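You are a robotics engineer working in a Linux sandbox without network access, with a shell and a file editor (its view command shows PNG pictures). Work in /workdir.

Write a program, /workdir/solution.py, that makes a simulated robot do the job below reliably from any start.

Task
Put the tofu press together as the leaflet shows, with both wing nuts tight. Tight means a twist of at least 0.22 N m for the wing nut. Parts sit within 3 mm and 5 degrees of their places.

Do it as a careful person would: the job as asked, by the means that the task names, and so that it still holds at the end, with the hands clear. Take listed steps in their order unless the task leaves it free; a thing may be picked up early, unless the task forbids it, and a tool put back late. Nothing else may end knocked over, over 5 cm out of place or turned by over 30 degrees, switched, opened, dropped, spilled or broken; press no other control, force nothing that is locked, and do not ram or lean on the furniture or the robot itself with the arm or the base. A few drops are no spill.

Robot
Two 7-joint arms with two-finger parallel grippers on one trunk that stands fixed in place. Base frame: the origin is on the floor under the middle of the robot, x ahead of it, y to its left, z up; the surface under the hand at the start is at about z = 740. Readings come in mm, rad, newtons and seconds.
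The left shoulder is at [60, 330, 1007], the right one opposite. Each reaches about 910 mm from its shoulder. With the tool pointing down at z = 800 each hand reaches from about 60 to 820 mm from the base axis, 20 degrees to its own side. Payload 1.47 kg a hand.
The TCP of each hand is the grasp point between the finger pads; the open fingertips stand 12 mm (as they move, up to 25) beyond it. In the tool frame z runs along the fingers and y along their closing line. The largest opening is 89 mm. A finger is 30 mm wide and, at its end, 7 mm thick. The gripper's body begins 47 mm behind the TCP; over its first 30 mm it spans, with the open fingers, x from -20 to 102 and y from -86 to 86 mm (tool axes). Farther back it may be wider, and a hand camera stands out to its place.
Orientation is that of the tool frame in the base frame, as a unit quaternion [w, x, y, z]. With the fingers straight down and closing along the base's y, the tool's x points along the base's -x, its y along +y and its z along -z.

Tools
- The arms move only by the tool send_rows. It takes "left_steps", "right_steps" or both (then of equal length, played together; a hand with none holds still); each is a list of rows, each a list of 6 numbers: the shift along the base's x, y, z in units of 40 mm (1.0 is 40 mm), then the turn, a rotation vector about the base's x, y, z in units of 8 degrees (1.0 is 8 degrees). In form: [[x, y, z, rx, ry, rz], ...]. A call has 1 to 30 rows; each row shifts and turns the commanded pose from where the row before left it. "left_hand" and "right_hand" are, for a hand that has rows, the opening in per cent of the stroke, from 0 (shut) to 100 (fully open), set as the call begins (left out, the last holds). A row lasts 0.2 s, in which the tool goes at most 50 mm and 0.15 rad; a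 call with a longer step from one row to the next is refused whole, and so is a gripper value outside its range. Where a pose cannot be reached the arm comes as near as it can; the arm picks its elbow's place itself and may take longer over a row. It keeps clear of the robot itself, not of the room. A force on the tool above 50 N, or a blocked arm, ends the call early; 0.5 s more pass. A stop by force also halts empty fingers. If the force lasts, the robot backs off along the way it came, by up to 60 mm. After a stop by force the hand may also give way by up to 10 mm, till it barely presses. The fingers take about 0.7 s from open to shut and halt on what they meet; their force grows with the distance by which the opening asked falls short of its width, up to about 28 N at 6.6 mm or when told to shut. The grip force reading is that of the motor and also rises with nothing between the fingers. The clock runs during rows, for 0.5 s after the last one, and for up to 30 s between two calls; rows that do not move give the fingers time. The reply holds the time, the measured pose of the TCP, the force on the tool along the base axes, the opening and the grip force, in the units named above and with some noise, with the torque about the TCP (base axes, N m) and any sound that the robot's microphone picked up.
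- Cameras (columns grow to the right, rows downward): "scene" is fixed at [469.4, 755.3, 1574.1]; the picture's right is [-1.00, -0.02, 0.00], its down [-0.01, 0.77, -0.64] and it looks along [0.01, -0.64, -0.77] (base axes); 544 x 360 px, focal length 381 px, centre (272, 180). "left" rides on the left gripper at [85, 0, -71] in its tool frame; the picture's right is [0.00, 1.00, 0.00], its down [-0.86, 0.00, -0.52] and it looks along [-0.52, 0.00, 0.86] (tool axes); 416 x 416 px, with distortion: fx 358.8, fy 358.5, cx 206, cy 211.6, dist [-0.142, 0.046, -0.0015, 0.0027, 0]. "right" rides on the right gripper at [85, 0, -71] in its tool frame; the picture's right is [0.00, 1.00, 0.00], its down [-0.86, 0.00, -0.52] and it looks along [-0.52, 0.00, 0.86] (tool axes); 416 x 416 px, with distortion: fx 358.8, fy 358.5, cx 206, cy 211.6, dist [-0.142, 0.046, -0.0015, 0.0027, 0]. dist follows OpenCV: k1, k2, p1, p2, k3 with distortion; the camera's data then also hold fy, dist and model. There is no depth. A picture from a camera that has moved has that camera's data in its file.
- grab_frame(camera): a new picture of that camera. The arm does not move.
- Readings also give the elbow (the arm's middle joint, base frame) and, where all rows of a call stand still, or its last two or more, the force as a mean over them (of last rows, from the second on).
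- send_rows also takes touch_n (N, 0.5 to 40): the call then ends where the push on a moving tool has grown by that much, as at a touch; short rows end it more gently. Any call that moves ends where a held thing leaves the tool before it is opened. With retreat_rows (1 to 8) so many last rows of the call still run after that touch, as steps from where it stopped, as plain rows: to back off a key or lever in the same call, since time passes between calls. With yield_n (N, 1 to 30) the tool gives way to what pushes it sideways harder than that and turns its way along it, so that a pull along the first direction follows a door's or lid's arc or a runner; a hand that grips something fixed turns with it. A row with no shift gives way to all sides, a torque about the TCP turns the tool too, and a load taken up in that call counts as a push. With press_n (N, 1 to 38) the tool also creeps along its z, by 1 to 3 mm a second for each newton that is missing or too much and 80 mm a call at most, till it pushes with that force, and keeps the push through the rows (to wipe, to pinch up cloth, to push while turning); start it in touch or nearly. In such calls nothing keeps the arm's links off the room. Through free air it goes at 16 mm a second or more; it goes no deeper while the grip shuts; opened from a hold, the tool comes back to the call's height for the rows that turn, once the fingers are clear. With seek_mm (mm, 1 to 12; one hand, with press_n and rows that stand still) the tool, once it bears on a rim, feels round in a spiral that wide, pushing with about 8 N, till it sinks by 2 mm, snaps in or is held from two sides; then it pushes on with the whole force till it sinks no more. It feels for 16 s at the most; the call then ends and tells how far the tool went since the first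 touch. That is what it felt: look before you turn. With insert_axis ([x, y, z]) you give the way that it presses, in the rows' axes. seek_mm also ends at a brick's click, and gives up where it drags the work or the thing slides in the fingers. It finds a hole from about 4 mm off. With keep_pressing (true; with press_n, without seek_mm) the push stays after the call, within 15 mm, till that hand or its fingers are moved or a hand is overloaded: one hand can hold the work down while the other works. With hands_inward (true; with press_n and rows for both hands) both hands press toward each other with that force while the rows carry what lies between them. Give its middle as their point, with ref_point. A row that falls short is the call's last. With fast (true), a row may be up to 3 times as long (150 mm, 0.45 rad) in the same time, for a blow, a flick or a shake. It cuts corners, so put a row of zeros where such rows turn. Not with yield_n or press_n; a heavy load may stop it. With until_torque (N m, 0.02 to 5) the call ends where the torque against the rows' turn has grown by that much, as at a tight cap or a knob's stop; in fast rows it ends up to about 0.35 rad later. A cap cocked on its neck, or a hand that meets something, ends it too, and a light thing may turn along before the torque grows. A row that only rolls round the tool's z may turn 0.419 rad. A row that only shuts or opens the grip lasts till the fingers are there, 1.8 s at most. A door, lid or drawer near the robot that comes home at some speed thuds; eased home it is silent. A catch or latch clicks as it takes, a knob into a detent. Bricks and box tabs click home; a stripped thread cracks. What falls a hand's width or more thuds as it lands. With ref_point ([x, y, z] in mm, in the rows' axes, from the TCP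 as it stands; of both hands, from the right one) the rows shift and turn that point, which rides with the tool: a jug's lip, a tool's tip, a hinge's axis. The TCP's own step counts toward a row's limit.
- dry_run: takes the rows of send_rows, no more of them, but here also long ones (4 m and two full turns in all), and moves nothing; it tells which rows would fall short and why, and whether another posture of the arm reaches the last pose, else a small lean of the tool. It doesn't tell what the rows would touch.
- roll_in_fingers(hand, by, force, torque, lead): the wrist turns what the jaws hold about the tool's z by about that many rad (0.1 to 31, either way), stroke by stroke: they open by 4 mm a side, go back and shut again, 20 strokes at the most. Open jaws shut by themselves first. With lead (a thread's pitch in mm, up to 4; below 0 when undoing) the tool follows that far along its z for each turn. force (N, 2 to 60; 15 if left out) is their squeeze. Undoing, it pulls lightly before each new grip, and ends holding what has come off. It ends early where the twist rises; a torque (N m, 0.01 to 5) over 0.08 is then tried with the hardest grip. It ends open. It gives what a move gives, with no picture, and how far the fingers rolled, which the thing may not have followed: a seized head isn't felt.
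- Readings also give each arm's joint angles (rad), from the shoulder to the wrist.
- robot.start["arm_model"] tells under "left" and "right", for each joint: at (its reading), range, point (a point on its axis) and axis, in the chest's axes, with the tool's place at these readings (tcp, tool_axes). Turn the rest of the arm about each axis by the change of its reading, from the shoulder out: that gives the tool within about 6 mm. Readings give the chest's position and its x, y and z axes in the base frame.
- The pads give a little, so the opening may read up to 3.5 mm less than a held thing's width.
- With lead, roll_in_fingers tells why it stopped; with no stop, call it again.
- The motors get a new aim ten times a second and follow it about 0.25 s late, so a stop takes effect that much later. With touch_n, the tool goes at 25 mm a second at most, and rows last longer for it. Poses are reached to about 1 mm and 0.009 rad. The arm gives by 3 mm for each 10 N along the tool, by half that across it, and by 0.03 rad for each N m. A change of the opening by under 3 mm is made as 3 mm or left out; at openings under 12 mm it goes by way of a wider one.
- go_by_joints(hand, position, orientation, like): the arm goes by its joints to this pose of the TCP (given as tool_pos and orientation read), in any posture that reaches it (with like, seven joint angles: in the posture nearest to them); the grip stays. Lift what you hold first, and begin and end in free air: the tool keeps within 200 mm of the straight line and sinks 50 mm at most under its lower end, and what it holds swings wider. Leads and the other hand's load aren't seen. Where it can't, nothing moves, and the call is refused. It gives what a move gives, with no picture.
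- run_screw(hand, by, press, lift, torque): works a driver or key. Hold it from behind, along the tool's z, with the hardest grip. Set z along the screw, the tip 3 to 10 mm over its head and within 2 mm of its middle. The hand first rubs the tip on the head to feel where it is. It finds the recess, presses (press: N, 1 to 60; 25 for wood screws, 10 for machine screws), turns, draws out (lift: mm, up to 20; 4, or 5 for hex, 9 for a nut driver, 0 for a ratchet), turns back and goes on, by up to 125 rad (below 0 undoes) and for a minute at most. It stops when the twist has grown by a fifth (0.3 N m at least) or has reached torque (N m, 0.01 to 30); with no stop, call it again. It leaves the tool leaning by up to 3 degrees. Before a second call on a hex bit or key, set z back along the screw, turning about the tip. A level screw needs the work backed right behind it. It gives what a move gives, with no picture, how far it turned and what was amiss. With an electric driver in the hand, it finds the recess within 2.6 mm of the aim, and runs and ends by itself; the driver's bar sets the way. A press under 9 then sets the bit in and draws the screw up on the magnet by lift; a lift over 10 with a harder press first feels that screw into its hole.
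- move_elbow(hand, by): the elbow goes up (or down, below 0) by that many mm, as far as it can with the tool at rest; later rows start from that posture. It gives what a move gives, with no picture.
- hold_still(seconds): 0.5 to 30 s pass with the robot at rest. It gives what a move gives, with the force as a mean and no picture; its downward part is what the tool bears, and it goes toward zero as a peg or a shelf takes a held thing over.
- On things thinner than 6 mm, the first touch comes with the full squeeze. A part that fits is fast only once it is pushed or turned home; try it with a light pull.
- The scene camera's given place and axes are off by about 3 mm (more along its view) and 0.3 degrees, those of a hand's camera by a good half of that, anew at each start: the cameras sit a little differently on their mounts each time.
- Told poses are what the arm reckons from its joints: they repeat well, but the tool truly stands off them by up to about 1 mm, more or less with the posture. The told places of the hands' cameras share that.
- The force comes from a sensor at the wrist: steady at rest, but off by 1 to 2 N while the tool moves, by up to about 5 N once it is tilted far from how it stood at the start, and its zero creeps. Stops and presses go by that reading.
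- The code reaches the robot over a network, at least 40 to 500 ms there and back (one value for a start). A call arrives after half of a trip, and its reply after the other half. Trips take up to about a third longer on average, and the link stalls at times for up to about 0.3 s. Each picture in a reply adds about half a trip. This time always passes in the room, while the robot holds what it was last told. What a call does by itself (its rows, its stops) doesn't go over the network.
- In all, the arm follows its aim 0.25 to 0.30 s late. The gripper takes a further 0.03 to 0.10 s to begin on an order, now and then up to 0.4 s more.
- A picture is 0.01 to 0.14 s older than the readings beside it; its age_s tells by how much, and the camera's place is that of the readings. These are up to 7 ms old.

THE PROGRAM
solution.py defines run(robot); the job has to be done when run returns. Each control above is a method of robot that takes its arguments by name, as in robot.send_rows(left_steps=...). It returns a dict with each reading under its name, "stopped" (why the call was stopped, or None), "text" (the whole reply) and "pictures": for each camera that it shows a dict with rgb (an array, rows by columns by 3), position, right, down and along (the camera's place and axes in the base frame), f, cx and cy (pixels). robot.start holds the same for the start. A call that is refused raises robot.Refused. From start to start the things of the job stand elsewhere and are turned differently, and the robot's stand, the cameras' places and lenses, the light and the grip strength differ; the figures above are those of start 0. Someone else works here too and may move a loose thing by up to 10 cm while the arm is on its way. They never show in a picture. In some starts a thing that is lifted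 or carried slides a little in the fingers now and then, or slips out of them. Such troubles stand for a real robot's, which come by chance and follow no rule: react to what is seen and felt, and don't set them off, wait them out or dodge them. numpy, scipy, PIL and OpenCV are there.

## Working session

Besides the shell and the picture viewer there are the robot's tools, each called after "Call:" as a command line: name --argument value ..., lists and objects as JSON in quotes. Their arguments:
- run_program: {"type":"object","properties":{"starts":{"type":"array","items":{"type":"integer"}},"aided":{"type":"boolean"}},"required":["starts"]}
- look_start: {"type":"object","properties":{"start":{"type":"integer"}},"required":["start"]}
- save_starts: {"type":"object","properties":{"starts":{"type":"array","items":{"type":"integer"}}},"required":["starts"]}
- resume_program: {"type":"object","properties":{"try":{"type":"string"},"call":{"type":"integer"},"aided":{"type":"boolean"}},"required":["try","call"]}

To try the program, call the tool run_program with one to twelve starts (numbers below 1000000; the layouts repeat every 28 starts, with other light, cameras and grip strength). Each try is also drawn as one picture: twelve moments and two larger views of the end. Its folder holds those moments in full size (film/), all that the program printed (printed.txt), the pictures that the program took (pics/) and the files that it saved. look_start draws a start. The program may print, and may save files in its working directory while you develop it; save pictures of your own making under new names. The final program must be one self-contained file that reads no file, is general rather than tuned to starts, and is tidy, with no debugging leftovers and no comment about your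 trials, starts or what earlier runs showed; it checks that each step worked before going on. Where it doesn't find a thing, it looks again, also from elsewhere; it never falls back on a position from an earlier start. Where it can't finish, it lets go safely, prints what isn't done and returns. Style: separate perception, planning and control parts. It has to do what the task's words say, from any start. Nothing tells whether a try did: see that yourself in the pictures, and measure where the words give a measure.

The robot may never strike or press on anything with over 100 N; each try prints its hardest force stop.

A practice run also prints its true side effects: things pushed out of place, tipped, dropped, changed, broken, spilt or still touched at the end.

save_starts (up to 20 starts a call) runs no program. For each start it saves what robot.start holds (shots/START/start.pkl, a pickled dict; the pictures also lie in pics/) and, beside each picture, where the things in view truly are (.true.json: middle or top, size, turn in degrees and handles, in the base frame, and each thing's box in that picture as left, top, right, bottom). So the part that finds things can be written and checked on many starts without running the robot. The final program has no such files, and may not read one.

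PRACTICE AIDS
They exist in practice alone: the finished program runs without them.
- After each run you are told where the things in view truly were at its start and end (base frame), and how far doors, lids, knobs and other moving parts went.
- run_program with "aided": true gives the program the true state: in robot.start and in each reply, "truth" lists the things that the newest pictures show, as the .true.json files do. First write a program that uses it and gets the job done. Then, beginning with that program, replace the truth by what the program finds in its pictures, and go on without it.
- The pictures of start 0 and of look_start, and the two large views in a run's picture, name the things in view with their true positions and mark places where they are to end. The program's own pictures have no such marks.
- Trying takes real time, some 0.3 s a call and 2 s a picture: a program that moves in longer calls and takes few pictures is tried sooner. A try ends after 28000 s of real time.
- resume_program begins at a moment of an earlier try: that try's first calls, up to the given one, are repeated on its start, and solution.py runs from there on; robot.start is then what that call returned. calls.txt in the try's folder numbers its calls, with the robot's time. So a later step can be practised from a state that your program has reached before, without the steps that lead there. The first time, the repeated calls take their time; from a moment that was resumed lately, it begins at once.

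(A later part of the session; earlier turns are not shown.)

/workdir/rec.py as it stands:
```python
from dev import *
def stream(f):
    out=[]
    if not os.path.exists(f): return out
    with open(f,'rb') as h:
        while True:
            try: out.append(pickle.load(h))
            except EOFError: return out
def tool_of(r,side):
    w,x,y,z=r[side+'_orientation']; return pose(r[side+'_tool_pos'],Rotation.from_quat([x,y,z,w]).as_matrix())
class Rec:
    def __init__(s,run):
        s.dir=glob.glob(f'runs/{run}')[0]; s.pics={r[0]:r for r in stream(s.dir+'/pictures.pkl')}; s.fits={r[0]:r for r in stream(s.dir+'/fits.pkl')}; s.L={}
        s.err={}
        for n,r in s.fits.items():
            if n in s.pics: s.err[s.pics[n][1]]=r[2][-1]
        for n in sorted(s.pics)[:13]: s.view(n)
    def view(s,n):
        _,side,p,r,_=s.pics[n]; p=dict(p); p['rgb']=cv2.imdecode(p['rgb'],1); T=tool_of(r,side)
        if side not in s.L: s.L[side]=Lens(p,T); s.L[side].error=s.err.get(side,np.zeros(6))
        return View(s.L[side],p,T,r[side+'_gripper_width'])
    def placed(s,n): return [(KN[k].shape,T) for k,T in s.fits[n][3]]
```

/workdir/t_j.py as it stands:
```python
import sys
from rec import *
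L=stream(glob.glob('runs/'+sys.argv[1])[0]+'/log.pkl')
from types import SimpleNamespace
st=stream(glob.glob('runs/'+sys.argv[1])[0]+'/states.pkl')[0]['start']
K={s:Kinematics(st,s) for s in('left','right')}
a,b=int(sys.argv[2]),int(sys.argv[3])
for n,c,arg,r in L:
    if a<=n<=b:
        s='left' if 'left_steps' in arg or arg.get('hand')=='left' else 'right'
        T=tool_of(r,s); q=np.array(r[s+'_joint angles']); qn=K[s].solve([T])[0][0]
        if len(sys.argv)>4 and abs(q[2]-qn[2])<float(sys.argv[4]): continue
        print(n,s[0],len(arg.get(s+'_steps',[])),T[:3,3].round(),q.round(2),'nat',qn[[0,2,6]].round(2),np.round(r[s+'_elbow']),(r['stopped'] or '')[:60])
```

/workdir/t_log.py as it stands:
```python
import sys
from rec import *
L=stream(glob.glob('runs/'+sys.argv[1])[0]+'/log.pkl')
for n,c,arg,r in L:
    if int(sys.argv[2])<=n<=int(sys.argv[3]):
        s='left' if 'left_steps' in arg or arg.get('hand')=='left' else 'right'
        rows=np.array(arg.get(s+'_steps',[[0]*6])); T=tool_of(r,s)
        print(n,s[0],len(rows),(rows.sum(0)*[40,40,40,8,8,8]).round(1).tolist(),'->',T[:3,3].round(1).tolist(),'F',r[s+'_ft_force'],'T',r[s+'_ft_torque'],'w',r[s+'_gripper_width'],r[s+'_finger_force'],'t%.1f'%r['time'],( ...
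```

View /workdir/tmp/m.png

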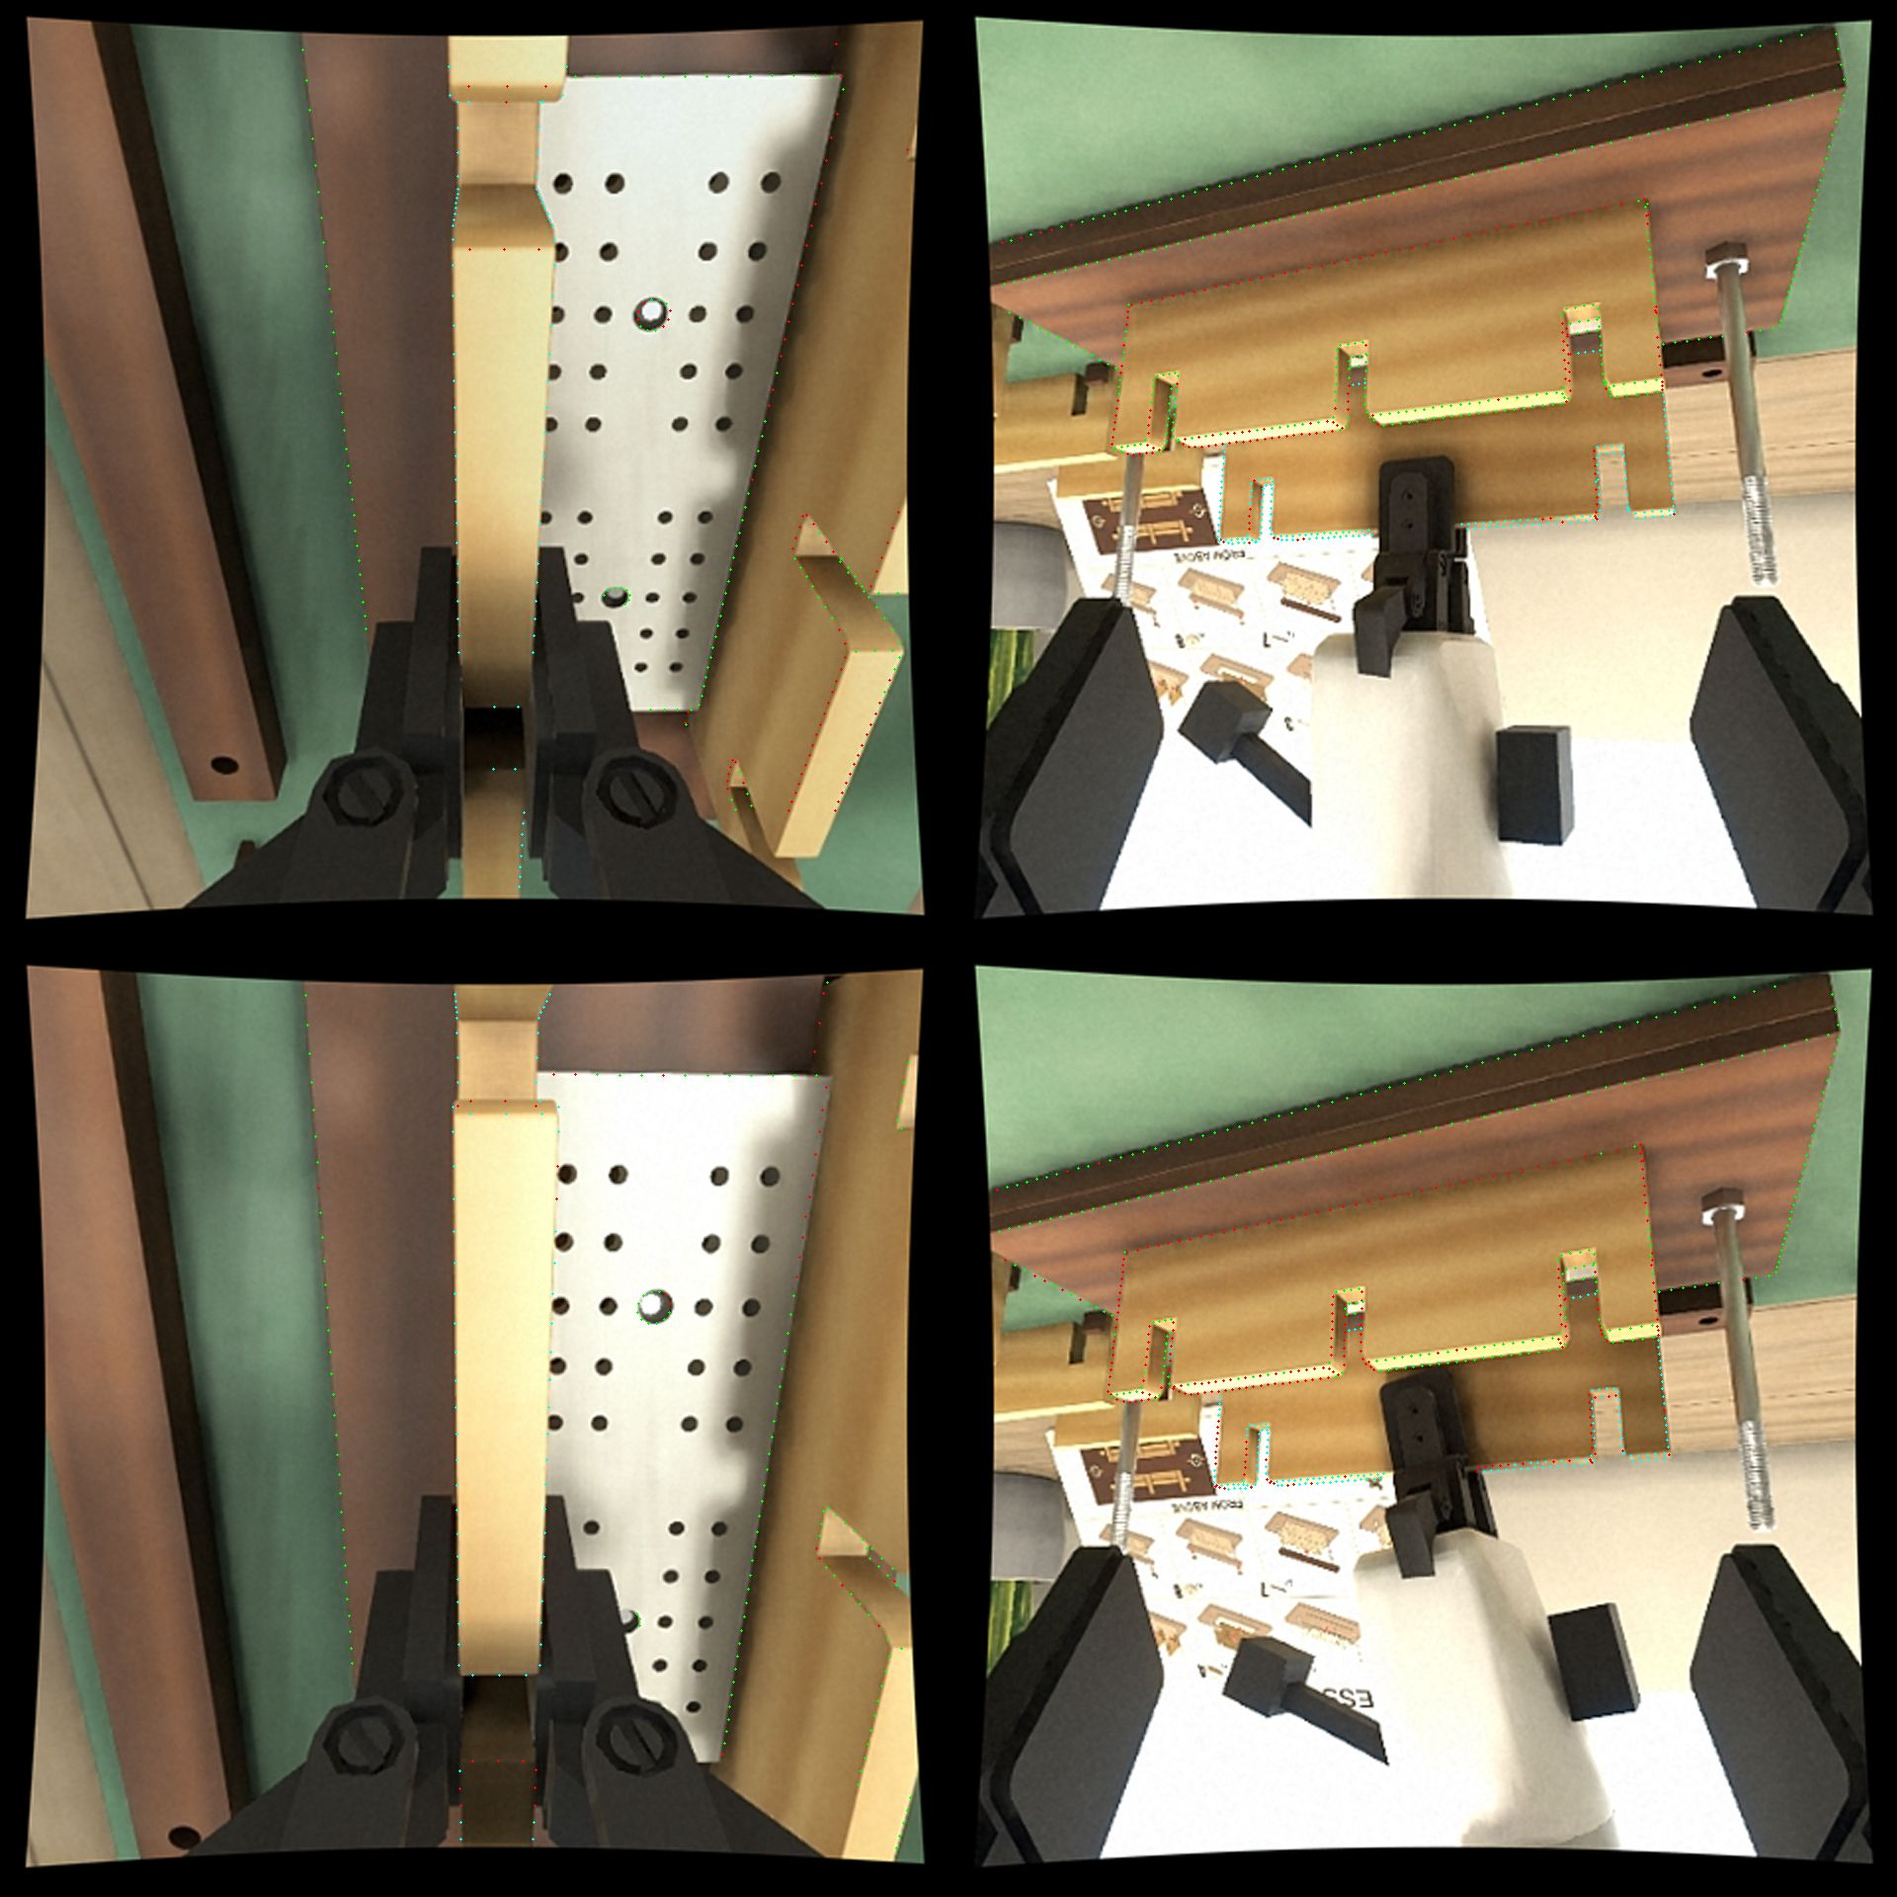

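```bash
cd /workdir && grep twist runs/017_start22/trace.txt | awk '{printf "%s:%s ",$1,$3}'; echo; python t_log.py 017_start22 695 718 | cut -c1-210; python t_j.py 017_start22 695 718 | cut -c1-200; cat t_state.py
```

```text
873:0.13 874:0.12 875:0.14 876:0.19 877:0.16 878:0.17 879:0.21 880:0.22 881:0.24 882:0.29 883:0.27 884:0.26 885:0.22 886:0.21 887:0.20 892:0.11 893:0.06 894:0.05 895:0.01 896:-0.02 897:-0.04 898:-0.07 899:-0.08 900:-0.13 901:-0.15 902:-0.17 903:-0.22 904:0.07 905:0.07 906:0.08 
696 r 8 [15.6, -21.5, -6.5, 3.7, -7.1, 54.0] -> [392.7, -92.8, 842.4] F [-0.2, 0.1, 0.0] T [-0.05, -0.05, -0.01] w 55.0 0.0 t1621.5  {'right_hand': 61.79775280898876}
697 r 30 [18.7, -25.9, -8.7, 3.0, -8.0, 66.8] -> [409.7, -117.2, 832.6] F [-0.1, 0.0, 0.3] T [-0.04, -0.04, 0.0] w 55.0 0.1 t1628.4  {'touch_n': 10}
698 r 2 [0.6, -0.9, -0.3, 0.1, -0.3, 2.2] -> [409.5, -117.1, 832.7] F [-0.2, 0.1, 0.3] T [-0.07, -0.05, 0.0] w 55.0 0.0 t1629.7  {'touch_n': 10}
699 l 3 [0.0, 0.0, 0.0, 0.0, 0.0, 0.0] -> [439.0, 489.5, 1014.8] F [0.2, -1.0, 0.5] T [0.12, 0.0, 0.0] w 88.9 0.0 t1631.3  {}
700 r 3 [0.0, 0.0, 0.0, 0.0, 0.0, 0.0] -> [409.5, -117.1, 832.7] F [-0.1, 0.0, 0.2] T [-0.04, -0.05, 0.0] w 55.0 0.1 t1632.8  {}
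701 r 22 [2.6, -2.4, 0.7, 15.3, 71.7, -150.8] -> [413.1, -119.7, 832.6] F [-0.1, 0.3, 0.1] T [-0.07, -0.05, -0.01] w 55.0 0.0 t1638.7  {'right_hand': 61.79775280898876}
703 r 5 [-0.8, 5.1, -15.3, 3.3, 0.9, -1.2] -> [411.2, -114.3, 817.2] F [0.0, 0.2, 0.3] T [-0.08, -0.03, 0.01] w 55.0 0.0 t1641.3  {'touch_n': 6}
704 r 2 [0.7, -0.2, 0.0, 0.1, -0.1, 0.1] -> [412.0, -115.1, 817.1] F [-0.1, 0.3, 0.4] T [-0.09, -0.05, -0.01] w 55.0 0.0 t1642.7  {'touch_n': 6}
705 r 11 [1.6, 17.9, -33.5, 0.0, 0.0, 0.0] -> [414.1, -96.6, 784.1] F [0.1, 0.1, 0.4] T [-0.08, -0.02, 0.02] w 55.0 0.0 t1645.8  {'touch_n': 5}
706 r 2 [0.0, 0.0, 0.0, 0.0, 0.0, 0.0] -> [413.9, -96.5, 784.1] F [0.1, 0.1, 0.3] T [-0.06, -0.03, 0.01] w 55.0 0.0 t1647.1  {}
707 r 3 [0.0, 0.0, -0.7, 0.0, 0.0, 0.0] -> [414.1, -96.5, 783.4] F [0.0, 0.3, 0.3] T [-0.09, -0.03, 0.01] w 55.0 0.0 t1648.7  {}
708 r 3 [0.0, 0.0, -0.7, 0.0, 0.0, 0.0] -> [414.1, -96.5, 783.4] F [0.2, 0.0, 0.2] T [-0.06, -0.01, 0.02] w 55.0 0.0 t1650.3  {}
709 r 3 [0.0, 0.0, -0.7, 0.0, 0.0, 0.0] -> [414.2, -96.6, 782.2] F [-0.1, 0.2, 0.0] T [-0.06, -0.05, 0.0] w 55.0 0.1 t1651.9  {}
710 r 3 [0.0, 0.0, -0.7, 0.0, 0.0, 0.0] -> [414.0, -96.5, 781.2] F [0.1, 0.4, 0.1] T [-0.1, -0.02, 0.01] w 55.0 0.1 t1653.4  {}
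711 r 3 [0.0, 0.0, -0.7, 0.0, 0.0, 0.0] -> [413.9, -96.5, 780.9] F [0.2, 0.2, 0.3] T [-0.06, 0.0, 0.03] w 55.0 0.0 t1654.9  {}
712 r 3 [0.0, 0.0, -0.7, 0.0, 0.0, 0.0] -> [414.0, -96.5, 780.8] F [-0.1, 0.5, 2.6] T [-0.08, -0.08, 0.01] w 55.0 0.0 t1656.4  {}
713 r 2 [0.0, 0.0, 1.2, 0.0, 0.0, 0.0] -> [414.0, -96.6, 780.9] F [0.1, 0.4, 0.8] T [-0.06, -0.04, 0.03] w 55.0 0.3 t1657.8  {'touch_n': 30}
714 r 3 [0.0, 0.0, 0.0, 0.0, 0.0, 0.0] -> [413.6, -96.9, 782.3] F [0.5, 0.3, 1.9] T [-0.06, -0.1, 0.01] w 41.3 20.7 t1659.5  {'right_hand': 0.0}
715 r 7 [0.0, 0.0, 20.0, 0.0, 0.0, 0.0] -> [414.0, -96.6, 801.6] F [-0.1, 0.3, -0.2] T [-0.08, -0.04, 0.0] w 41.3 20.5 t1661.9  {'touch_n': 7}
716 r 22 [16.5, 392.1, 20.6, -55.9, -74.1, 86.7] -> [426.8, 186.1, 821.8] F [0.4, -0.4, -0.3] T [-0.01, 0.0, 0.04] w 41.3 20.8 t1666.0  {}
717 l 3 [0.0, 0.0, 0.0, 0.0, 0.0, 0.0] -> [439.1, 489.6, 1014.9] F [0.5, -1.0, 0.2] T [0.12, 0.05, -0.01] w 88.9 0.1 t1667.6  {}
718 r 3 [0.0, 0.0, 0.0, 0.0, 0.0, 0.0] -> [426.4, 186.1, 821.9] F [0.0, -0.1, 0.0] T [-0.03, 0.0, 0.02] w 41.3 20.3 t1669.2  {}
696 r 8 [393. -93. 842.] [ 1.  -0.1 -0.4  2.7 -0.3  0.3 -2.5] nat [ 0.6  0.  -2.6] [  81. -334. 1304.] 
697 r 30 [ 410. -117.  833.] [ 1.9 -1.6 -1.5  2.6 -1.6  1.2 -3.1] nat [ 0.5 -0.   1.6] [ 203. -591.  998.] 
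698 r 2 [ 410. -117.  833.] [ 1.9 -1.6 -1.5  2.6 -1.6  1.2 -3.1] nat [ 0.5 -0.   1.6] [ 203. -591.  998.] 
699 l 3 [ 439.  490. 1015.] [-0.4 -0.2  0.   2.1  0.   1.2  0.1] nat [-0.4 -0.   0.1] [  49.  323. 1304.] 
700 r 3 [ 410. -117.  833.] [ 1.9 -1.6 -1.5  2.6 -1.6  1.2 -3.1] nat [ 0.5 -0.   1.6] [ 203. -591.  998.] 
701 r 22 [ 413. -120.  833.] [ 1.9 -1.6 -1.5  2.5 -1.4  1.1 -0.2] nat [ 0.5 -0.  -1.8] [ 201. -592. 1017.] 
703 r 5 [ 411. -114.  817.] [ 1.9 -1.6 -1.6  2.5 -1.5  1.1 -0.2] nat [ 0.5 -0.  -1.9] [ 196. -595. 1002.] 
704 r 2 [ 412. -115.  817.] [ 1.9 -1.6 -1.6  2.5 -1.5  1.1 -0.2] nat [ 0.5 -0.  -1.9] [ 196. -595. 1002.] 
705 r 11 [414. -97. 784.] [ 1.9 -1.6 -1.7  2.5 -1.6  1.  -0.2] nat [ 0.5 -0.  -2. ] [ 213. -585.  989.] 
706 r 2 [414. -96. 784.] [ 1.9 -1.6 -1.7  2.5 -1.6  1.  -0.2] nat [ 0.5 -0.  -2. ] [ 213. -585.  989.] 
707 r 3 [414. -96. 783.] [ 1.9 -1.6 -1.7  2.5 -1.6  1.  -0.2] nat [ 0.5 -0.  -2. ] [ 213. -585.  988.] 
708 r 3 [414. -96. 783.] [ 1.9 -1.6 -1.7  2.5 -1.6  1.  -0.2] nat [ 0.5 -0.  -2. ] [ 213. -585.  988.] 
709 r 3 [414. -97. 782.] [ 1.9 -1.6 -1.7  2.5 -1.6  1.  -0.2] nat [ 0.5  0.  -2. ] [ 213. -585.  988.] 
710 r 3 [414. -96. 781.] [ 1.9 -1.6 -1.7  2.5 -1.6  1.  -0.2] nat [ 0.5  0.  -2. ] [ 213. -585.  988.] 
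711 r 3 [414. -96. 781.] [ 1.9 -1.6 -1.7  2.5 -1.6  1.  -0.2] nat [ 0.5  0.  -2. ] [ 213. -585.  988.] 
712 r 3 [414. -96. 781.] [ 1.9 -1.6 -1.7  2.5 -1.6  1.  -0.2] nat [ 0.5  0.  -2. ] [ 213. -585.  988.] 
713 r 2 [414. -97. 781.] [ 1.9 -1.6 -1.7  2.5 -1.6  1.  -0.2] nat [ 0.5  0.  -2. ] [ 213. -585.  988.] 
714 r 3 [414. -97. 782.] [ 1.9 -1.6 -1.7  2.5 -1.6  1.  -0.2] nat [ 0.5 -0.  -2. ] [ 212. -585.  989.] 
715 r 7 [414. -97. 802.] [ 1.9 -1.6 -1.6  2.5 -1.5  1.1 -0.2] nat [ 0.5 -0.  -1.9] [ 212. -585.  993.] 
716 r 22 [427. 186. 822.] [ 3.1 -1.5 -1.6  1.9 -2.1  1.4 -0.9] nat [ 1.1 -0.2 -1.1] [ 355. -301. 1038.] 
717 l 3 [ 439.  490. 1015.] [-0.4 -0.2  0.   2.1  0.   1.2  0.1] nat [-0.4 -0.   0.1] [  49.  323. 1304.] 
718 r 3 [426. 186. 822.] [ 3.1 -1.5 -1.6  1.9 -2.1  1.4 -0.9] nat [ 1.1 -0.2 -1. ] [ 355. -301. 1039.] 
from rec import *
from types import SimpleNamespace
class FR:
    class Refused(Exception): pass
    def __init__(s,start): s.start=start
def state(run,n):
    st=[s for s in stream(glob.glob('runs/'+run)[0]+'/states.pkl') if s['n']<=n][-1]
    def shapes(L):
        out=[]
        for fr,h,T in L:
            s=Shape(); s.frames,s.halves=fr,h; out.append((s,T))
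        return out
    sc=Scene(); m=Mover(FR(st['start']),sc)
    sc.table_z,sc.base,sc.mat,sc.racks,sc.walls,sc.unexplored=st['table_z'],st['base'],st['mat'],shapes(st['racks']),shapes(st['walls']),[]
    for k,T,i,ob,ins in st['parts']:
        p=Part(KN[k],T); p.seat,p.on_base,p.inspected=None if i is None else SEATS[i],ob,ins; sc.parts.append(p)
    for a,(e,c) in zip(m.arms,st['lens']): a.lens.error,a.lens.mat_colour=e,c
    return sc,m
```

```bash
cd /workdir && cat src/n_grasp.py
```

```text
class Grip:
    """A way to pinch a part: the tool's pose in the part's frame, at first and once the pads have squared it."""

    def __init__(self, hold, width, cost, skew=0, seats=True, firm=True, grounded=False):
        self.hold, self.width, self.cost, self.skew = hold, width, cost, skew
        self.seats, self.firm, self.grounded = seats, firm, grounded
        pivot = pose((fingertip(width) - 10) * Z)
        self.first = hold @ pivot @ pose(R=turn(X, skew)) @ inv(pivot) if skew else hold


def pinches(axis, width, points, depths, sides=(0,), tilts=range(0, 360, 15), skews=(0,), cost=0.0, seats=True):
    """Grips that close along an axis on a point, which lies some depth up the pads and aside of their middle."""
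    grips, ahead = [], -Z if abs(axis[2]) < 0.5 else Y
    for tilt, y in itertools.product(tilts, (axis, -axis)):
        z = turn(axis, tilt) @ ahead
        R = np.array([np.cross(y, z), y, z]).T
        for (point, extra), depth, side, skew in itertools.product(points.items(), depths, sides, skews):
            hold = pose(point - R @ [side, 0, fingertip(width) - depth], R)
            total = cost + extra + 3 * depths.index(depth) + 0.5 * abs(side) + (8 + 1.5 * abs(skew)) * bool(skew)
            grips.append(Grip(hold, width, total, skew, seats))
    return grips


def both_ways(costs):
    """Points along a part's x, to either side of its middle, with their costs."""
    return {(k * x, y, z): cost for (x, y, z), cost in costs.items() for k in (-1, 1)}


def bar_grips():
    points = both_ways({(55, 0, 0): 0, (25, 0, 0): 2, (75, 0, 0): 4, (92, 0, 0): 8})
    grips = pinches(Y, 30, points, (6, 3), (0, 7, -7), skews=(0, 5, -5, 10, -10))
    for grip in grips:
        sees_a_hole = abs(apply(grip.hold, [85, 0, -71])[0]) > ROD_X + 5
        grip.cost += 0 if sees_a_hole else 25
    return grips + pinches(Z, 18, both_ways({(0, 8, 0): 0, (0, -8, 0): 0, (40, 8, 0): 3, (40, -8, 0): 3}), (6, 3),
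                           cost=5, seats=False)


def wall_grips(points, depths, height):
    upright = pinches(Y, 10, both_ways(points), depths, skews=(0, 4, -4, 8, -8))
    return upright + pinches(Z, height, both_ways({(0, 0, 0): 0, (39, 0, 0): 2}), (3.5,), (0, 8, -8), cost=5, seats=False)


MIDDLE = {(0, 0, 0): 0}
GRIPS = {
    PLATE: pinches(Y, 58, both_ways({(0, 0, 0): 0, (25, 0, 0): 4}), (3, 2), (0, 8, -8, 12, -12)),
    LONG_WALL: wall_grips({(0, 0, 22): 0, (39, 0, 22): 4}, (15, 9), 68),
    SHORT_WALL: wall_grips({(0, 0, 18): 0, (8, 0, 18): 2, (14, 0, 18): 4}, (11, 7, 3), 52),
    LID: pinches(Y, 20, {(0, 0, 27): 0}, (9, 5), (0, 7, -7)) + pinches(X, 35, {(0, 0, 27): 3}, (9, 5), (0, 7, -7))
    + pinches(Y, 58, {(0, 0, -31): 8}, (4,), seats=False) + pinches(X, 66, {(0, 0, -31): 8}, (4,), seats=False),
    BAR: bar_grips(),
    WASHER: [grip for yaw in range(0, 180, 15)
             for grip in pinches(turn(Z, yaw) @ X, 24.5, MIDDLE, (3, 5, 2), (0, 5, -5, 9, -9), range(0, 360, 18))]
    + pinches(Z, 8, MIDDLE, (-2, -5), (0, 6, -6, 10, -10), cost=5, seats=False),
    NUT: pinches(Y, 15.5, {(0, 0, -5): 0}, (4,), tilts=(0,))
    + pinches(X, 42, {(0, 0, 6): 0}, (5, 4, 3), (0, 3, -3, 6, -6, 9, -9), range(0, 360, 10), seats=False)
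    + pinches(Y, 15.5, {(0, 0, -5): 6}, (5, 3), (0, 6, -6), seats=False)
    + pinches(Z, 22, {(0, 0, 0): 10}, (5, 3), (0, 4, -4), seats=False),
}
SELF_RIGHTING = {NUT: 24, WASHER: 45, BAR: 40, LID: 18, PLATE: 20}   # the lean from which a part falls into place
STAND_OFF = 55.0
WINDING = 115.0   # how far a wrist rolls either way without the elbow having to give
MEETING = np.array([450.0, 0.0, 920.0])   # about where both hands reach well
BY_THE_WINGS = pose((fingertip(42) - 2) * Z, turn(Z, 90) @ DOWN)   # the tool in the frame of a nut that it turns


def rough_grips(part):
    """Pinches from above on whatever a small part offers as it lies; it may turn in them."""
    if not part.kind.small:
        return []
    grips, points = [], apply(part.pose, part.kind.shape.edge)
    for yaw, pitch, side, depth in itertools.product(range(0, 360, 15), (0, 20, -20), (0, 6, -6, 11, -11),
                                                     (8, 5, 2, -2)):
        frame = pose(part.pose[:3, 3], yawed(yaw, pitch)) @ pose([side, 0, depth])
        local = apply(inv(frame), points)
        local = local[(np.abs(local[:, 0]) < 13) & (local[:, 2] < -1.5)]
        if len(local) > 0.15 * len(points):
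            low, high = local[:, 1].min(), local[:, 1].max()
            ends = [local[np.abs(local[:, 1] - y) < 0.7][:, ::2] for y in (low, high)]
            askew = np.degrees(np.arctan2(np.linalg.norm(ends[0][:, None] - ends[1], axis=2).min(), high - low))
            margin = min(np.minimum(15 - np.abs(end[:, 0]), -end[:, 1]).max() for end in ends)
            tool = frame @ pose([0, (low + high) / 2, -fingertip(high - low)])
            cost = 10 + 0.4 * askew + 3 * max(0, 5 - margin) + 0.3 * abs(side) + 0.5 * (8 - depth)
            grips.append(Grip(inv(part.pose) @ tool, 2 * np.ceil((high - low) / 2), cost, seats=False, firm=False))
    return grips


def tip_grips(part):
    """Level pinches on both wing tips of a nut on its side, with a corner of each pad down on the ground."""
    if part.kind is not NUT or abs(part.pose[2, 2]) > 0.25:
        return []
    across = unit(part.pose[:3, 0] * [1, 1, 0])
    toward = np.cross(across, Z) * np.sign(np.cross(across, Z) @ part.pose[:3, 2])
    grips, ground = [], apply(part.pose, NUT.shape.edge)[:, 2].min()
    for lean, y, height in itertools.product(np.radians(range(20, 51, 5)), (across, -across), (0.7, 1.4, 2.1)):
        z = -np.cos(lean) * Z - np.sin(lean) * toward
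        R = np.array([np.cross(y, z), y, z]).T
        corner = np.r_[apply(part.pose, 8.3 * Z)[:2], ground + height]
        tool = pose(corner - R @ [15.5 * np.sign(R[:, 0] @ toward), 0, fingertip(41)], R)
        grips.append(Grip(inv(part.pose) @ tool, 41, 2 * height, seats=False, grounded=True))
    return grips


class Plan:
    """Which arm takes a part how (from the other's hand, if there is a giver), and where it brings it from how far above."""

    def __init__(self, cost, arm, grip, opening, giver=None):
        self.cost, self.arm, self.grip, self.opening, self.giver = cost, arm, grip, opening, giver
        self.goal = self.rise = self.seat = None

    def leading_to(self, goal, cost, rise=None):
        plan = copy.copy(self)
        plan.goal, plan.cost, plan.rise = goal, cost, rise
        return plan


def lean_cost(tools):
    lean = np.degrees(np.arccos(np.clip(-tools[..., 2, 2], -1, 1)))
    return np.where(lean < 68, 0.14 * lean + 0.3 * np.maximum(lean - 40, 0), np.inf)


def tightness(obstacles, tools, widths, moves):
    """The cost of little room for the hand at tool poses and after some moves; below it 2 mm less will do."""
    room = np.zeros(len(tools))
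    for width in np.unique(widths):
        i = np.flatnonzero(widths == width)
        room[i] = 8.0
        for move in moves:
            i = i[room[i] >= 2.4]
            if len(i):
                room[i] = np.minimum(room[i], obstacles.clearance(hand_shape(width), pose(2 * Z) @ move(tools[i]), 8.0))
    return np.where(room >= 2.4, 1.2 * (8 - room), np.inf)


def drawn_back(*distances):
    return [lambda tools, d=d: backed(tools, d) for d in distances]


def lifted(*heights):
    return [lambda tools, h=h: pose(h * Z) @ tools for h in heights]


def cheapest(costs, count):
    order = np.argsort(costs)[:count]
    return order[np.isfinite(costs[order])]


def pick_plans(part, grips, arms, obstacles):
    """The ways in which the arms can take a part as it lies, the best first."""
    tools = part.pose @ np.array([grip.first for grip in grips])
    costs = np.array([grip.cost for grip in grips]) + lean_cost(tools)
    costs[~np.any([arm.kinematics.may_reach(tools) for arm in arms], 0)] = np.inf
    order = cheapest(costs, 3000)
    grips, tools, costs = [grips[i] for i in order], tools[order], costs[order]
    widths, itself = np.array([grip.width for grip in grips]), Solids([(part.kind.shape, part.pose)])
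    best, openings = np.full(len(grips), np.inf), widths.copy()
    for spare, extra in ((14, 0), (8, 3)):
        wide = np.minimum(widths + spare, STROKE)
        cost = extra + tightness(obstacles[None], tools, wide, drawn_back(0, 15, 35, STAND_OFF))
        cost += tightness(itself, pose(-2 * Z) @ tools, wide, drawn_back(0)) * 0.01
        openings, best = np.where(cost < best, wide, openings), np.minimum(cost, best)
    costs = costs + best + 0.01 * tightness(obstacles[None], tools, widths + 1, drawn_back(0) + lifted(12))
    plans = []
    for arm in arms:
        order = cheapest(np.where(arm.kinematics.may_reach(tools), costs, np.inf), 700)
        if len(order):
            ends = backed(tools[order], STAND_OFF)
            effort = np.max([strain(arm.kinematics, T, obstacles[arm])
                             for T in (tools[order], ends, pose(20 * Z) @ tools[order])], 0)
            effort[obstacles[arm].clearance(body_shape(), ends, 5.0) < 4] = np.inf
            plans += [Plan(costs[i] + e + part.blame(arm, grips[i]), arm, grips[i], openings[i])
                      for i, e in zip(order, effort) if np.isfinite(e)]
    return sorted(plans, key=lambda plan: plan.cost)


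def best_plan(picks, goals_of, obstacles, rises):
    """The cheapest pick together with a goal, from goals_of(grip), at which the hand can let go."""
    best, pairs = None, []
    for n, pick in enumerate(picks):
        if best is None or pick.cost < best.cost:
            pairs += [(pick, goal, extra) for goal, extra in goals_of(pick.grip)]
        if len(pairs) < 300 and n + 1 < len(picks):
            continue
        for arm in dict.fromkeys(pick.arm for pick, _, _ in pairs):
            mine = [pair for pair in pairs if pair[0].arm is arm]
            tools = np.array([goal @ pick.grip.hold for pick, goal, _ in mine])
            costs = np.array([pick.cost + extra for pick, _, extra in mine]) + lean_cost(tools)
            widths = np.array([pick.grip.width + 10 for pick, _, _ in mine])
            i = np.flatnonzero((costs < (best.cost if best else np.inf)) & arm.kinematics.may_reach(tools))
            room = tightness(obstacles[arm], tools[i], widths[i], drawn_back(0, 20, 45) + lifted(10, 25, rises[0]))
            i, room = i[np.isfinite(room)], room[np.isfinite(room)]
            if len(i):
                low, *high = (strain(arm.kinematics, pose(h * Z) @ tools[i], obstacles[arm]) for h in (0, *rises))
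                totals = costs[i] + room + np.maximum(low, high) + 5 * np.arange(len(rises))[:, None]
                level, k = np.unravel_index(np.argmin(totals), totals.shape)
                if totals[level, k] < (best.cost if best else np.inf):
                    pick, goal, _ = mine[i[k]]
                    best = pick.leading_to(goal, totals[level, k], rises[level])
        pairs = []
    return best


def meeting_attitude(giver, second, yaw=0, tilt=0):
    """A part's pose, round the origin, at which two hands that hold it both come from above and from their own sides."""
    a, b = giver.grip.hold[:3, 2], second.hold[:3, 2]
    across, down, inward = unit(a - b), unit(a + b), -np.sign(giver.arm.home[1, 3]) * Y
    R = np.array([np.cross(inward, -Z), inward, -Z]).T @ np.array([np.cross(across, down), across, down])
    return pose(R=turn(Z, yaw) @ turn(X, tilt) @ R) @ pose(-(giver.grip.hold + second.hold)[:3, 3] / 2)


def meeting_strain(giver, taker, seconds, poses, obstacles):
    """How awkward it is for both arms to hold a part at these poses, the taker by these holds."""
    return sum(np.maximum(*(strain(arm.kinematics, backed(tools, back), obstacles) for back in (0, STAND_OFF)))
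               for arm, tools in ((giver.arm, poses @ giver.grip.hold), (taker, poses @ seconds)))


def passing_plans(part, arms, obstacles):
    """The ways in which a hand can get a part, by a grip that seats it, from the other hand; the best first."""
    square = [grip for grip in GRIPS[part.kind] if not grip.skew]
    seconds = [grip for grip in square if grip.seats and abs(grip.hold[2, 2]) > 0.7 and np.isfinite(
        min(lean_cost(pose(R=S) @ grip.hold) for S in part.kind.symmetry))]
    seconds = sorted(seconds, key=lambda grip: grip.cost - 5 * abs(grip.hold[2, 2]))[:120]
    holds, widths = np.array([grip.hold for grip in seconds]), np.array([grip.width + 14 for grip in seconds])
    picks, plans = pick_plans(part, square, arms, obstacles), []
    for giving, taker in (arms, arms[::-1]):
        pairs = []
        for giver in [pick for pick in picks if pick.arm is giving][:40]:
            hand = Solids([(hand_shape(giver.grip.width + 10), backed(giver.grip.hold, back)) for back in (0, 45)])
            apart = np.degrees(np.arccos(np.clip(holds[:, :3, 2] @ giver.grip.hold[:3, 2], -1, 1)))
            room = np.where((apart > 50) & (apart < 135), 0.05 * np.abs(apart - 90), np.inf)
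            for i in np.flatnonzero(np.isfinite(room)):
                clear = hand.clearance(hand_shape(widths[i]), [holds[i], backed(holds[i], 40)], 25.0).min()
                if clear > 6:
                    pairs.append((giver.cost + seconds[i].cost + room[i] + 0.6 * (25 - clear), giver, i))
        for i in {pair[2] for pair in pairs}:
            options = sorted((pair for pair in pairs if pair[2] == i), key=lambda pair: pair[0])[:4]
            for cost, giver, _ in options:
                poses = np.array([shifted(meeting_attitude(giver, seconds[i], yaw), MEETING) for yaw in (0, 30, -30)])
                cost += meeting_strain(giver, taker, holds[i], poses, Solids([])).min()
                if np.isfinite(cost):
                    plans.append(Plan(cost + part.blame(taker, seconds[i]), taker, seconds[i], widths[i], giver))
    return sorted(plans, key=lambda plan: plan.cost)


def plan_meeting(scene, part, plan, obstacles):
    """Complete a plan with the place where the hands meet: low, and rather not over the press."""
    giver, second = plan.giver, plan.grip.hold
    poses = np.array([shifted(meeting_attitude(giver, plan.grip, yaw, tilt), MEETING + shift)
                      for yaw in (0, 30, -30) for tilt in (0, 20, -20)
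                      for shift in itertools.product((-80, 0, 80), (-180, -90, 0, 90, 180), (-70, -20, 40))])
    costs = meeting_strain(giver, plan.arm, second, poses, obstacles) + 0.04 * (poses[:, 2, 3] - scene.table_z)
    costs += 0.05 * np.maximum(0, 230 - np.linalg.norm(poses[:, :2, 3] - scene.base[:2, 3], axis=1))
    both = Shape().add(part.kind.shape).add(hand_shape(giver.opening), giver.grip.hold)
    for back in (0, STAND_OFF):
        both.add(hand_shape(plan.opening), backed(second, back))
    for i in cheapest(costs, len(costs)):
        if obstacles.clearance(both, [poses[i]])[0] > 25:
            plan.giver = giver.leading_to(poses[i], costs[i])
            return plan
    return None


def plan_seating(scene, part, picks, obstacles):
    """The best of some picks that puts a part on a free seat; a washer may slide down the last bit by itself."""
    kind, seats = part.kind, scene.free_seats(part.kind)
    goals = [(raised(scene.base @ seat.pose, above) @ pose(R=turn(Z, yaw) @ S), above * (kind is WASHER))
             for seat in seats for yaw in (range(0, 360, 20) if kind.small else (0,))
             for S in kind.symmetry[::2 if kind.small else 1] for above in {WASHER: (0, 7), NUT: (7,)}.get(kind, (0,))]
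    plan = best_plan(picks, lambda grip: [(T, cost) for T, cost in goals if T[2] @ grip.hold[:, 2] < -0.37], obstacles,
                     (seats[0].entry + 45, seats[0].entry + 22))
    if plan:
        plan.seat = min(seats, key=lambda seat: gap(scene.base @ seat.pose, plan.goal)[0])
        plan.goal = pose((scene.base @ plan.seat.pose)[:3, 3], plan.goal[:3, :3])
        if kind is NUT:
            winding = plan.arm.kinematics.winding([plan.goal @ plan.grip.hold])[0]
            plan.goal = plan.goal @ pose(R=turn(Z, winding + WINDING - 20))
    return plan


def plan_turning(nut, arms, obstacles):
    """The arm that turns a nut best, and its pose on the wings with room for a long stroke."""
    tools, options = np.array([nut @ pose(R=turn(Z, yaw)) @ BY_THE_WINGS for yaw in (0, 180)]), []
    for arm in arms:
        windings = arm.kinematics.winding(tools)
        k = np.argmin(np.abs(windings + 40))
        halfway = tools[k] @ pose(R=turn(Z, -windings[k]))
        options.append((strain(arm.kinematics, [halfway, backed(halfway, 25)], obstacles).max(), arm, tools[k]))
    cost, arm, tool = min(options, key=lambda option: option[0])
    if not np.isfinite(cost):
        raise Trouble("no hand can reach the wing nut")
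    return arm, tool


def free_places(scene, part, arms):
    """Level poses on the mat where a part has room round it and is handy for its seat, each with a cost."""
    kind, obstacles = part.kind, Solids(scene.things([part]) + scene.walls)
    seat = (scene.base @ scene.free_seats(kind)[0].pose)[:2, 3]
    shoulder = min((arm.kinematics.shoulder[:2] for arm in arms), key=lambda at: np.linalg.norm(at - seat))
    grid = itertools.product(np.arange(-390, 391, 30), np.arange(-135, 136, 15))
    spots = apply(scene.mat, [(x, y, -kind.corners[:, 2].min()) for x, y in grid])
    poses = np.array([pose(p, turn(Z, yaw)) for p in spots for yaw in ((0,) if kind.small else range(0, 180, 30))])
    reach = np.abs(kind.corners).max(0)
    if kind.small:
        reach[:2] = kind.radius
    footprint = Shape().box(-reach, reach)
    corners = (inv(scene.mat) @ poses)[:, :2] @ np.c_[footprint.corners()[0], np.ones(8)].T
    poses = poses[(np.abs(corners).max(2) < np.subtract(MAT_HALF, 25 if kind.small else 0)).all(1)]
    room = obstacles.clearance(footprint, poses, 70.0)
    costs = np.where(room < 12, np.inf, 0.45 * (70 - room)) + 0.05 * np.maximum(np.abs(poses[:, 0, 3] - 490) - 70, 0)
    costs += 0.01 * np.linalg.norm(poses[:, :3, 3] - part.pose[:3, 3], axis=1)
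    costs += 0.2 * np.maximum(np.linalg.norm(poses[:, :2, 3] - shoulder, axis=1) - 600, 0)
    best = best_apart(poses[:, :3, 3], poses[:, :3, :3], -costs, 70, 20, 6 if kind.small else 12)
    turns = range(0, 360, 30) if kind.small else (0, 180)
    return [(poses[i] @ pose(R=turn(Z, yaw)), costs[i]) for i in best if np.isfinite(costs[i]) for yaw in turns]


@functools.lru_cache(None)
def hand_corners(width):
    return np.vstack([hand_shape(width + spare).corners().reshape(-1, 3) for spare in (0, 10)])


def lowest_pose(kind, grip, attitude):
    """A part in this attitude over a free place, as low as it and the hand can go; and how far it then falls."""
    rest = -(kind.corners @ attitude[2]).min()
    height = max(rest, 1.0 - apply(pose(R=attitude) @ grip.hold, hand_corners(grip.width))[:, 2].min())
    return pose((height + kind.corners[:, 2].min()) * Z, attitude), height - rest


def upright_attitudes(part, grip):
    """Attitudes from which a part falls upright, leaning so as to bring the hand more above it; with costs."""
    for S in part.kind.symmetry[::2]:
        fingers = S @ grip.hold[:3, 2]
        for lean in np.linspace(0, SELF_RIGHTING.get(part.kind, 0), 4):
            if lean == 0 or lean < angle(fingers, -Z):
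                yield turn(np.cross(fingers, -Z) + 1e-9 * X, lean) @ S, 0.25 * lean


def lying_attitudes(part, grip):
    """A part's attitude levelled on its nearest side, and as it is; with costs."""
    R = part.pose[:3, :3]
    up = R[:, np.argmax(np.abs(R[2]))]
    options = [(swing(up * np.sign(up[2]), Z) @ R, 0), (R, 6)]
    return [(turn(Z, -heading(A)) @ A, cost) for A, cost in options[not grip.firm:]]


def resting_goals(scene, part, attitudes, arms):
    """A function that gives for a grip the poses, with costs, in which it can set a part down in the open."""
    places = free_places(scene, part, arms)

    @functools.lru_cache(None)
    def goals_of(grip):
        options = []
        for attitude, cost in attitudes(part, grip):
            T, fall = lowest_pose(part.kind, grip, attitude)
            lean = lean_cost(T @ grip.hold)
            if fall < 5 and np.isfinite(lean):
                options.append((cost + 2 * fall + lean, cost + 2 * fall, T))
        if not options:
            return []
        _, cost, T = min(options, key=lambda option: option[0])
        return [(place @ T, cost + extra) for place, extra in places]

    return goals_of


def plan_setting_down(scene, part, grips, attitudes, arms, obstacles):
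    """How to take a part with one of these grips and set it down in the open in one of these attitudes."""
    goals_of = resting_goals(scene, part, attitudes, arms)
    grips = [grip for grip in grips if np.isfinite(lean_cost(part.pose @ grip.first)) and goals_of(grip)]
    return best_plan(pick_plans(part, grips, arms, obstacles)[:120], goals_of, obstacles, (40,)) if grips else None


def plan_putting_back(scene, arm, obstacles):
    """Where an arm can set down what it holds."""
    part, grip = arm.held, Grip(inv(arm.in_hand), round(arm.held_width), 0)
    for attitudes in (upright_attitudes, lying_attitudes):
        plan = best_plan([Plan(0, arm, grip, None)], resting_goals(scene, part, attitudes, [arm]), {arm: obstacles}, (40,))
        if plan:
            return plan
    raise Trouble(f"there is no place for the {part.kind.name}")


def plan_next(scene, kind, arms, obstacles_without):
    """The next part of a kind to take, and where to: to its seat, else to stand upright, else into the open."""
    obstacles = {part: obstacles_without(part) for part in scene.loose(kind)}

    def straight(part):
        picks = pick_plans(part, [grip for grip in GRIPS[kind] if grip.seats], arms, obstacles[part])
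        return plan_seating(scene, part, picks, obstacles[part])

    def righted(part):
        return plan_setting_down(scene, part, GRIPS[kind] + tip_grips(part), upright_attitudes, arms, obstacles[part])

    def passed(part):
        picks = passing_plans(part, arms, obstacles[part])
        plan = (plan_seating(scene, part, picks, obstacles[part])
                or best_plan(picks, resting_goals(scene, part, upright_attitudes, arms), obstacles[part], (40,)))
        return plan and plan_meeting(scene, part, plan, obstacles[part][None])

    def moved(part):
        return plan_setting_down(scene, part, GRIPS[kind] + rough_grips(part), lying_attitudes, arms, obstacles[part])

    def options(planner, parts):
        return [(plan, part) for part in parts for plan in [planner(part)] if plan]

    found = options(straight, obstacles)
    if all(plan.cost > 50 for plan, _ in found):
        found += options(righted, [part for part in obstacles if not found or abs(part.pose[2, 2]) < 0.97])
    if all(plan.cost > 60 for plan, _ in found) and not kind.small:
        found += options(passed, [part for part in obstacles if part.pose[2, 2] < 0.9])
    found = found or options(moved, obstacles)
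    if not found:
        raise Trouble(f"there is no way to take the {kind.name}")
    return min(found, key=lambda option: option[0].cost + 15 * (option[0].seat is None))
```

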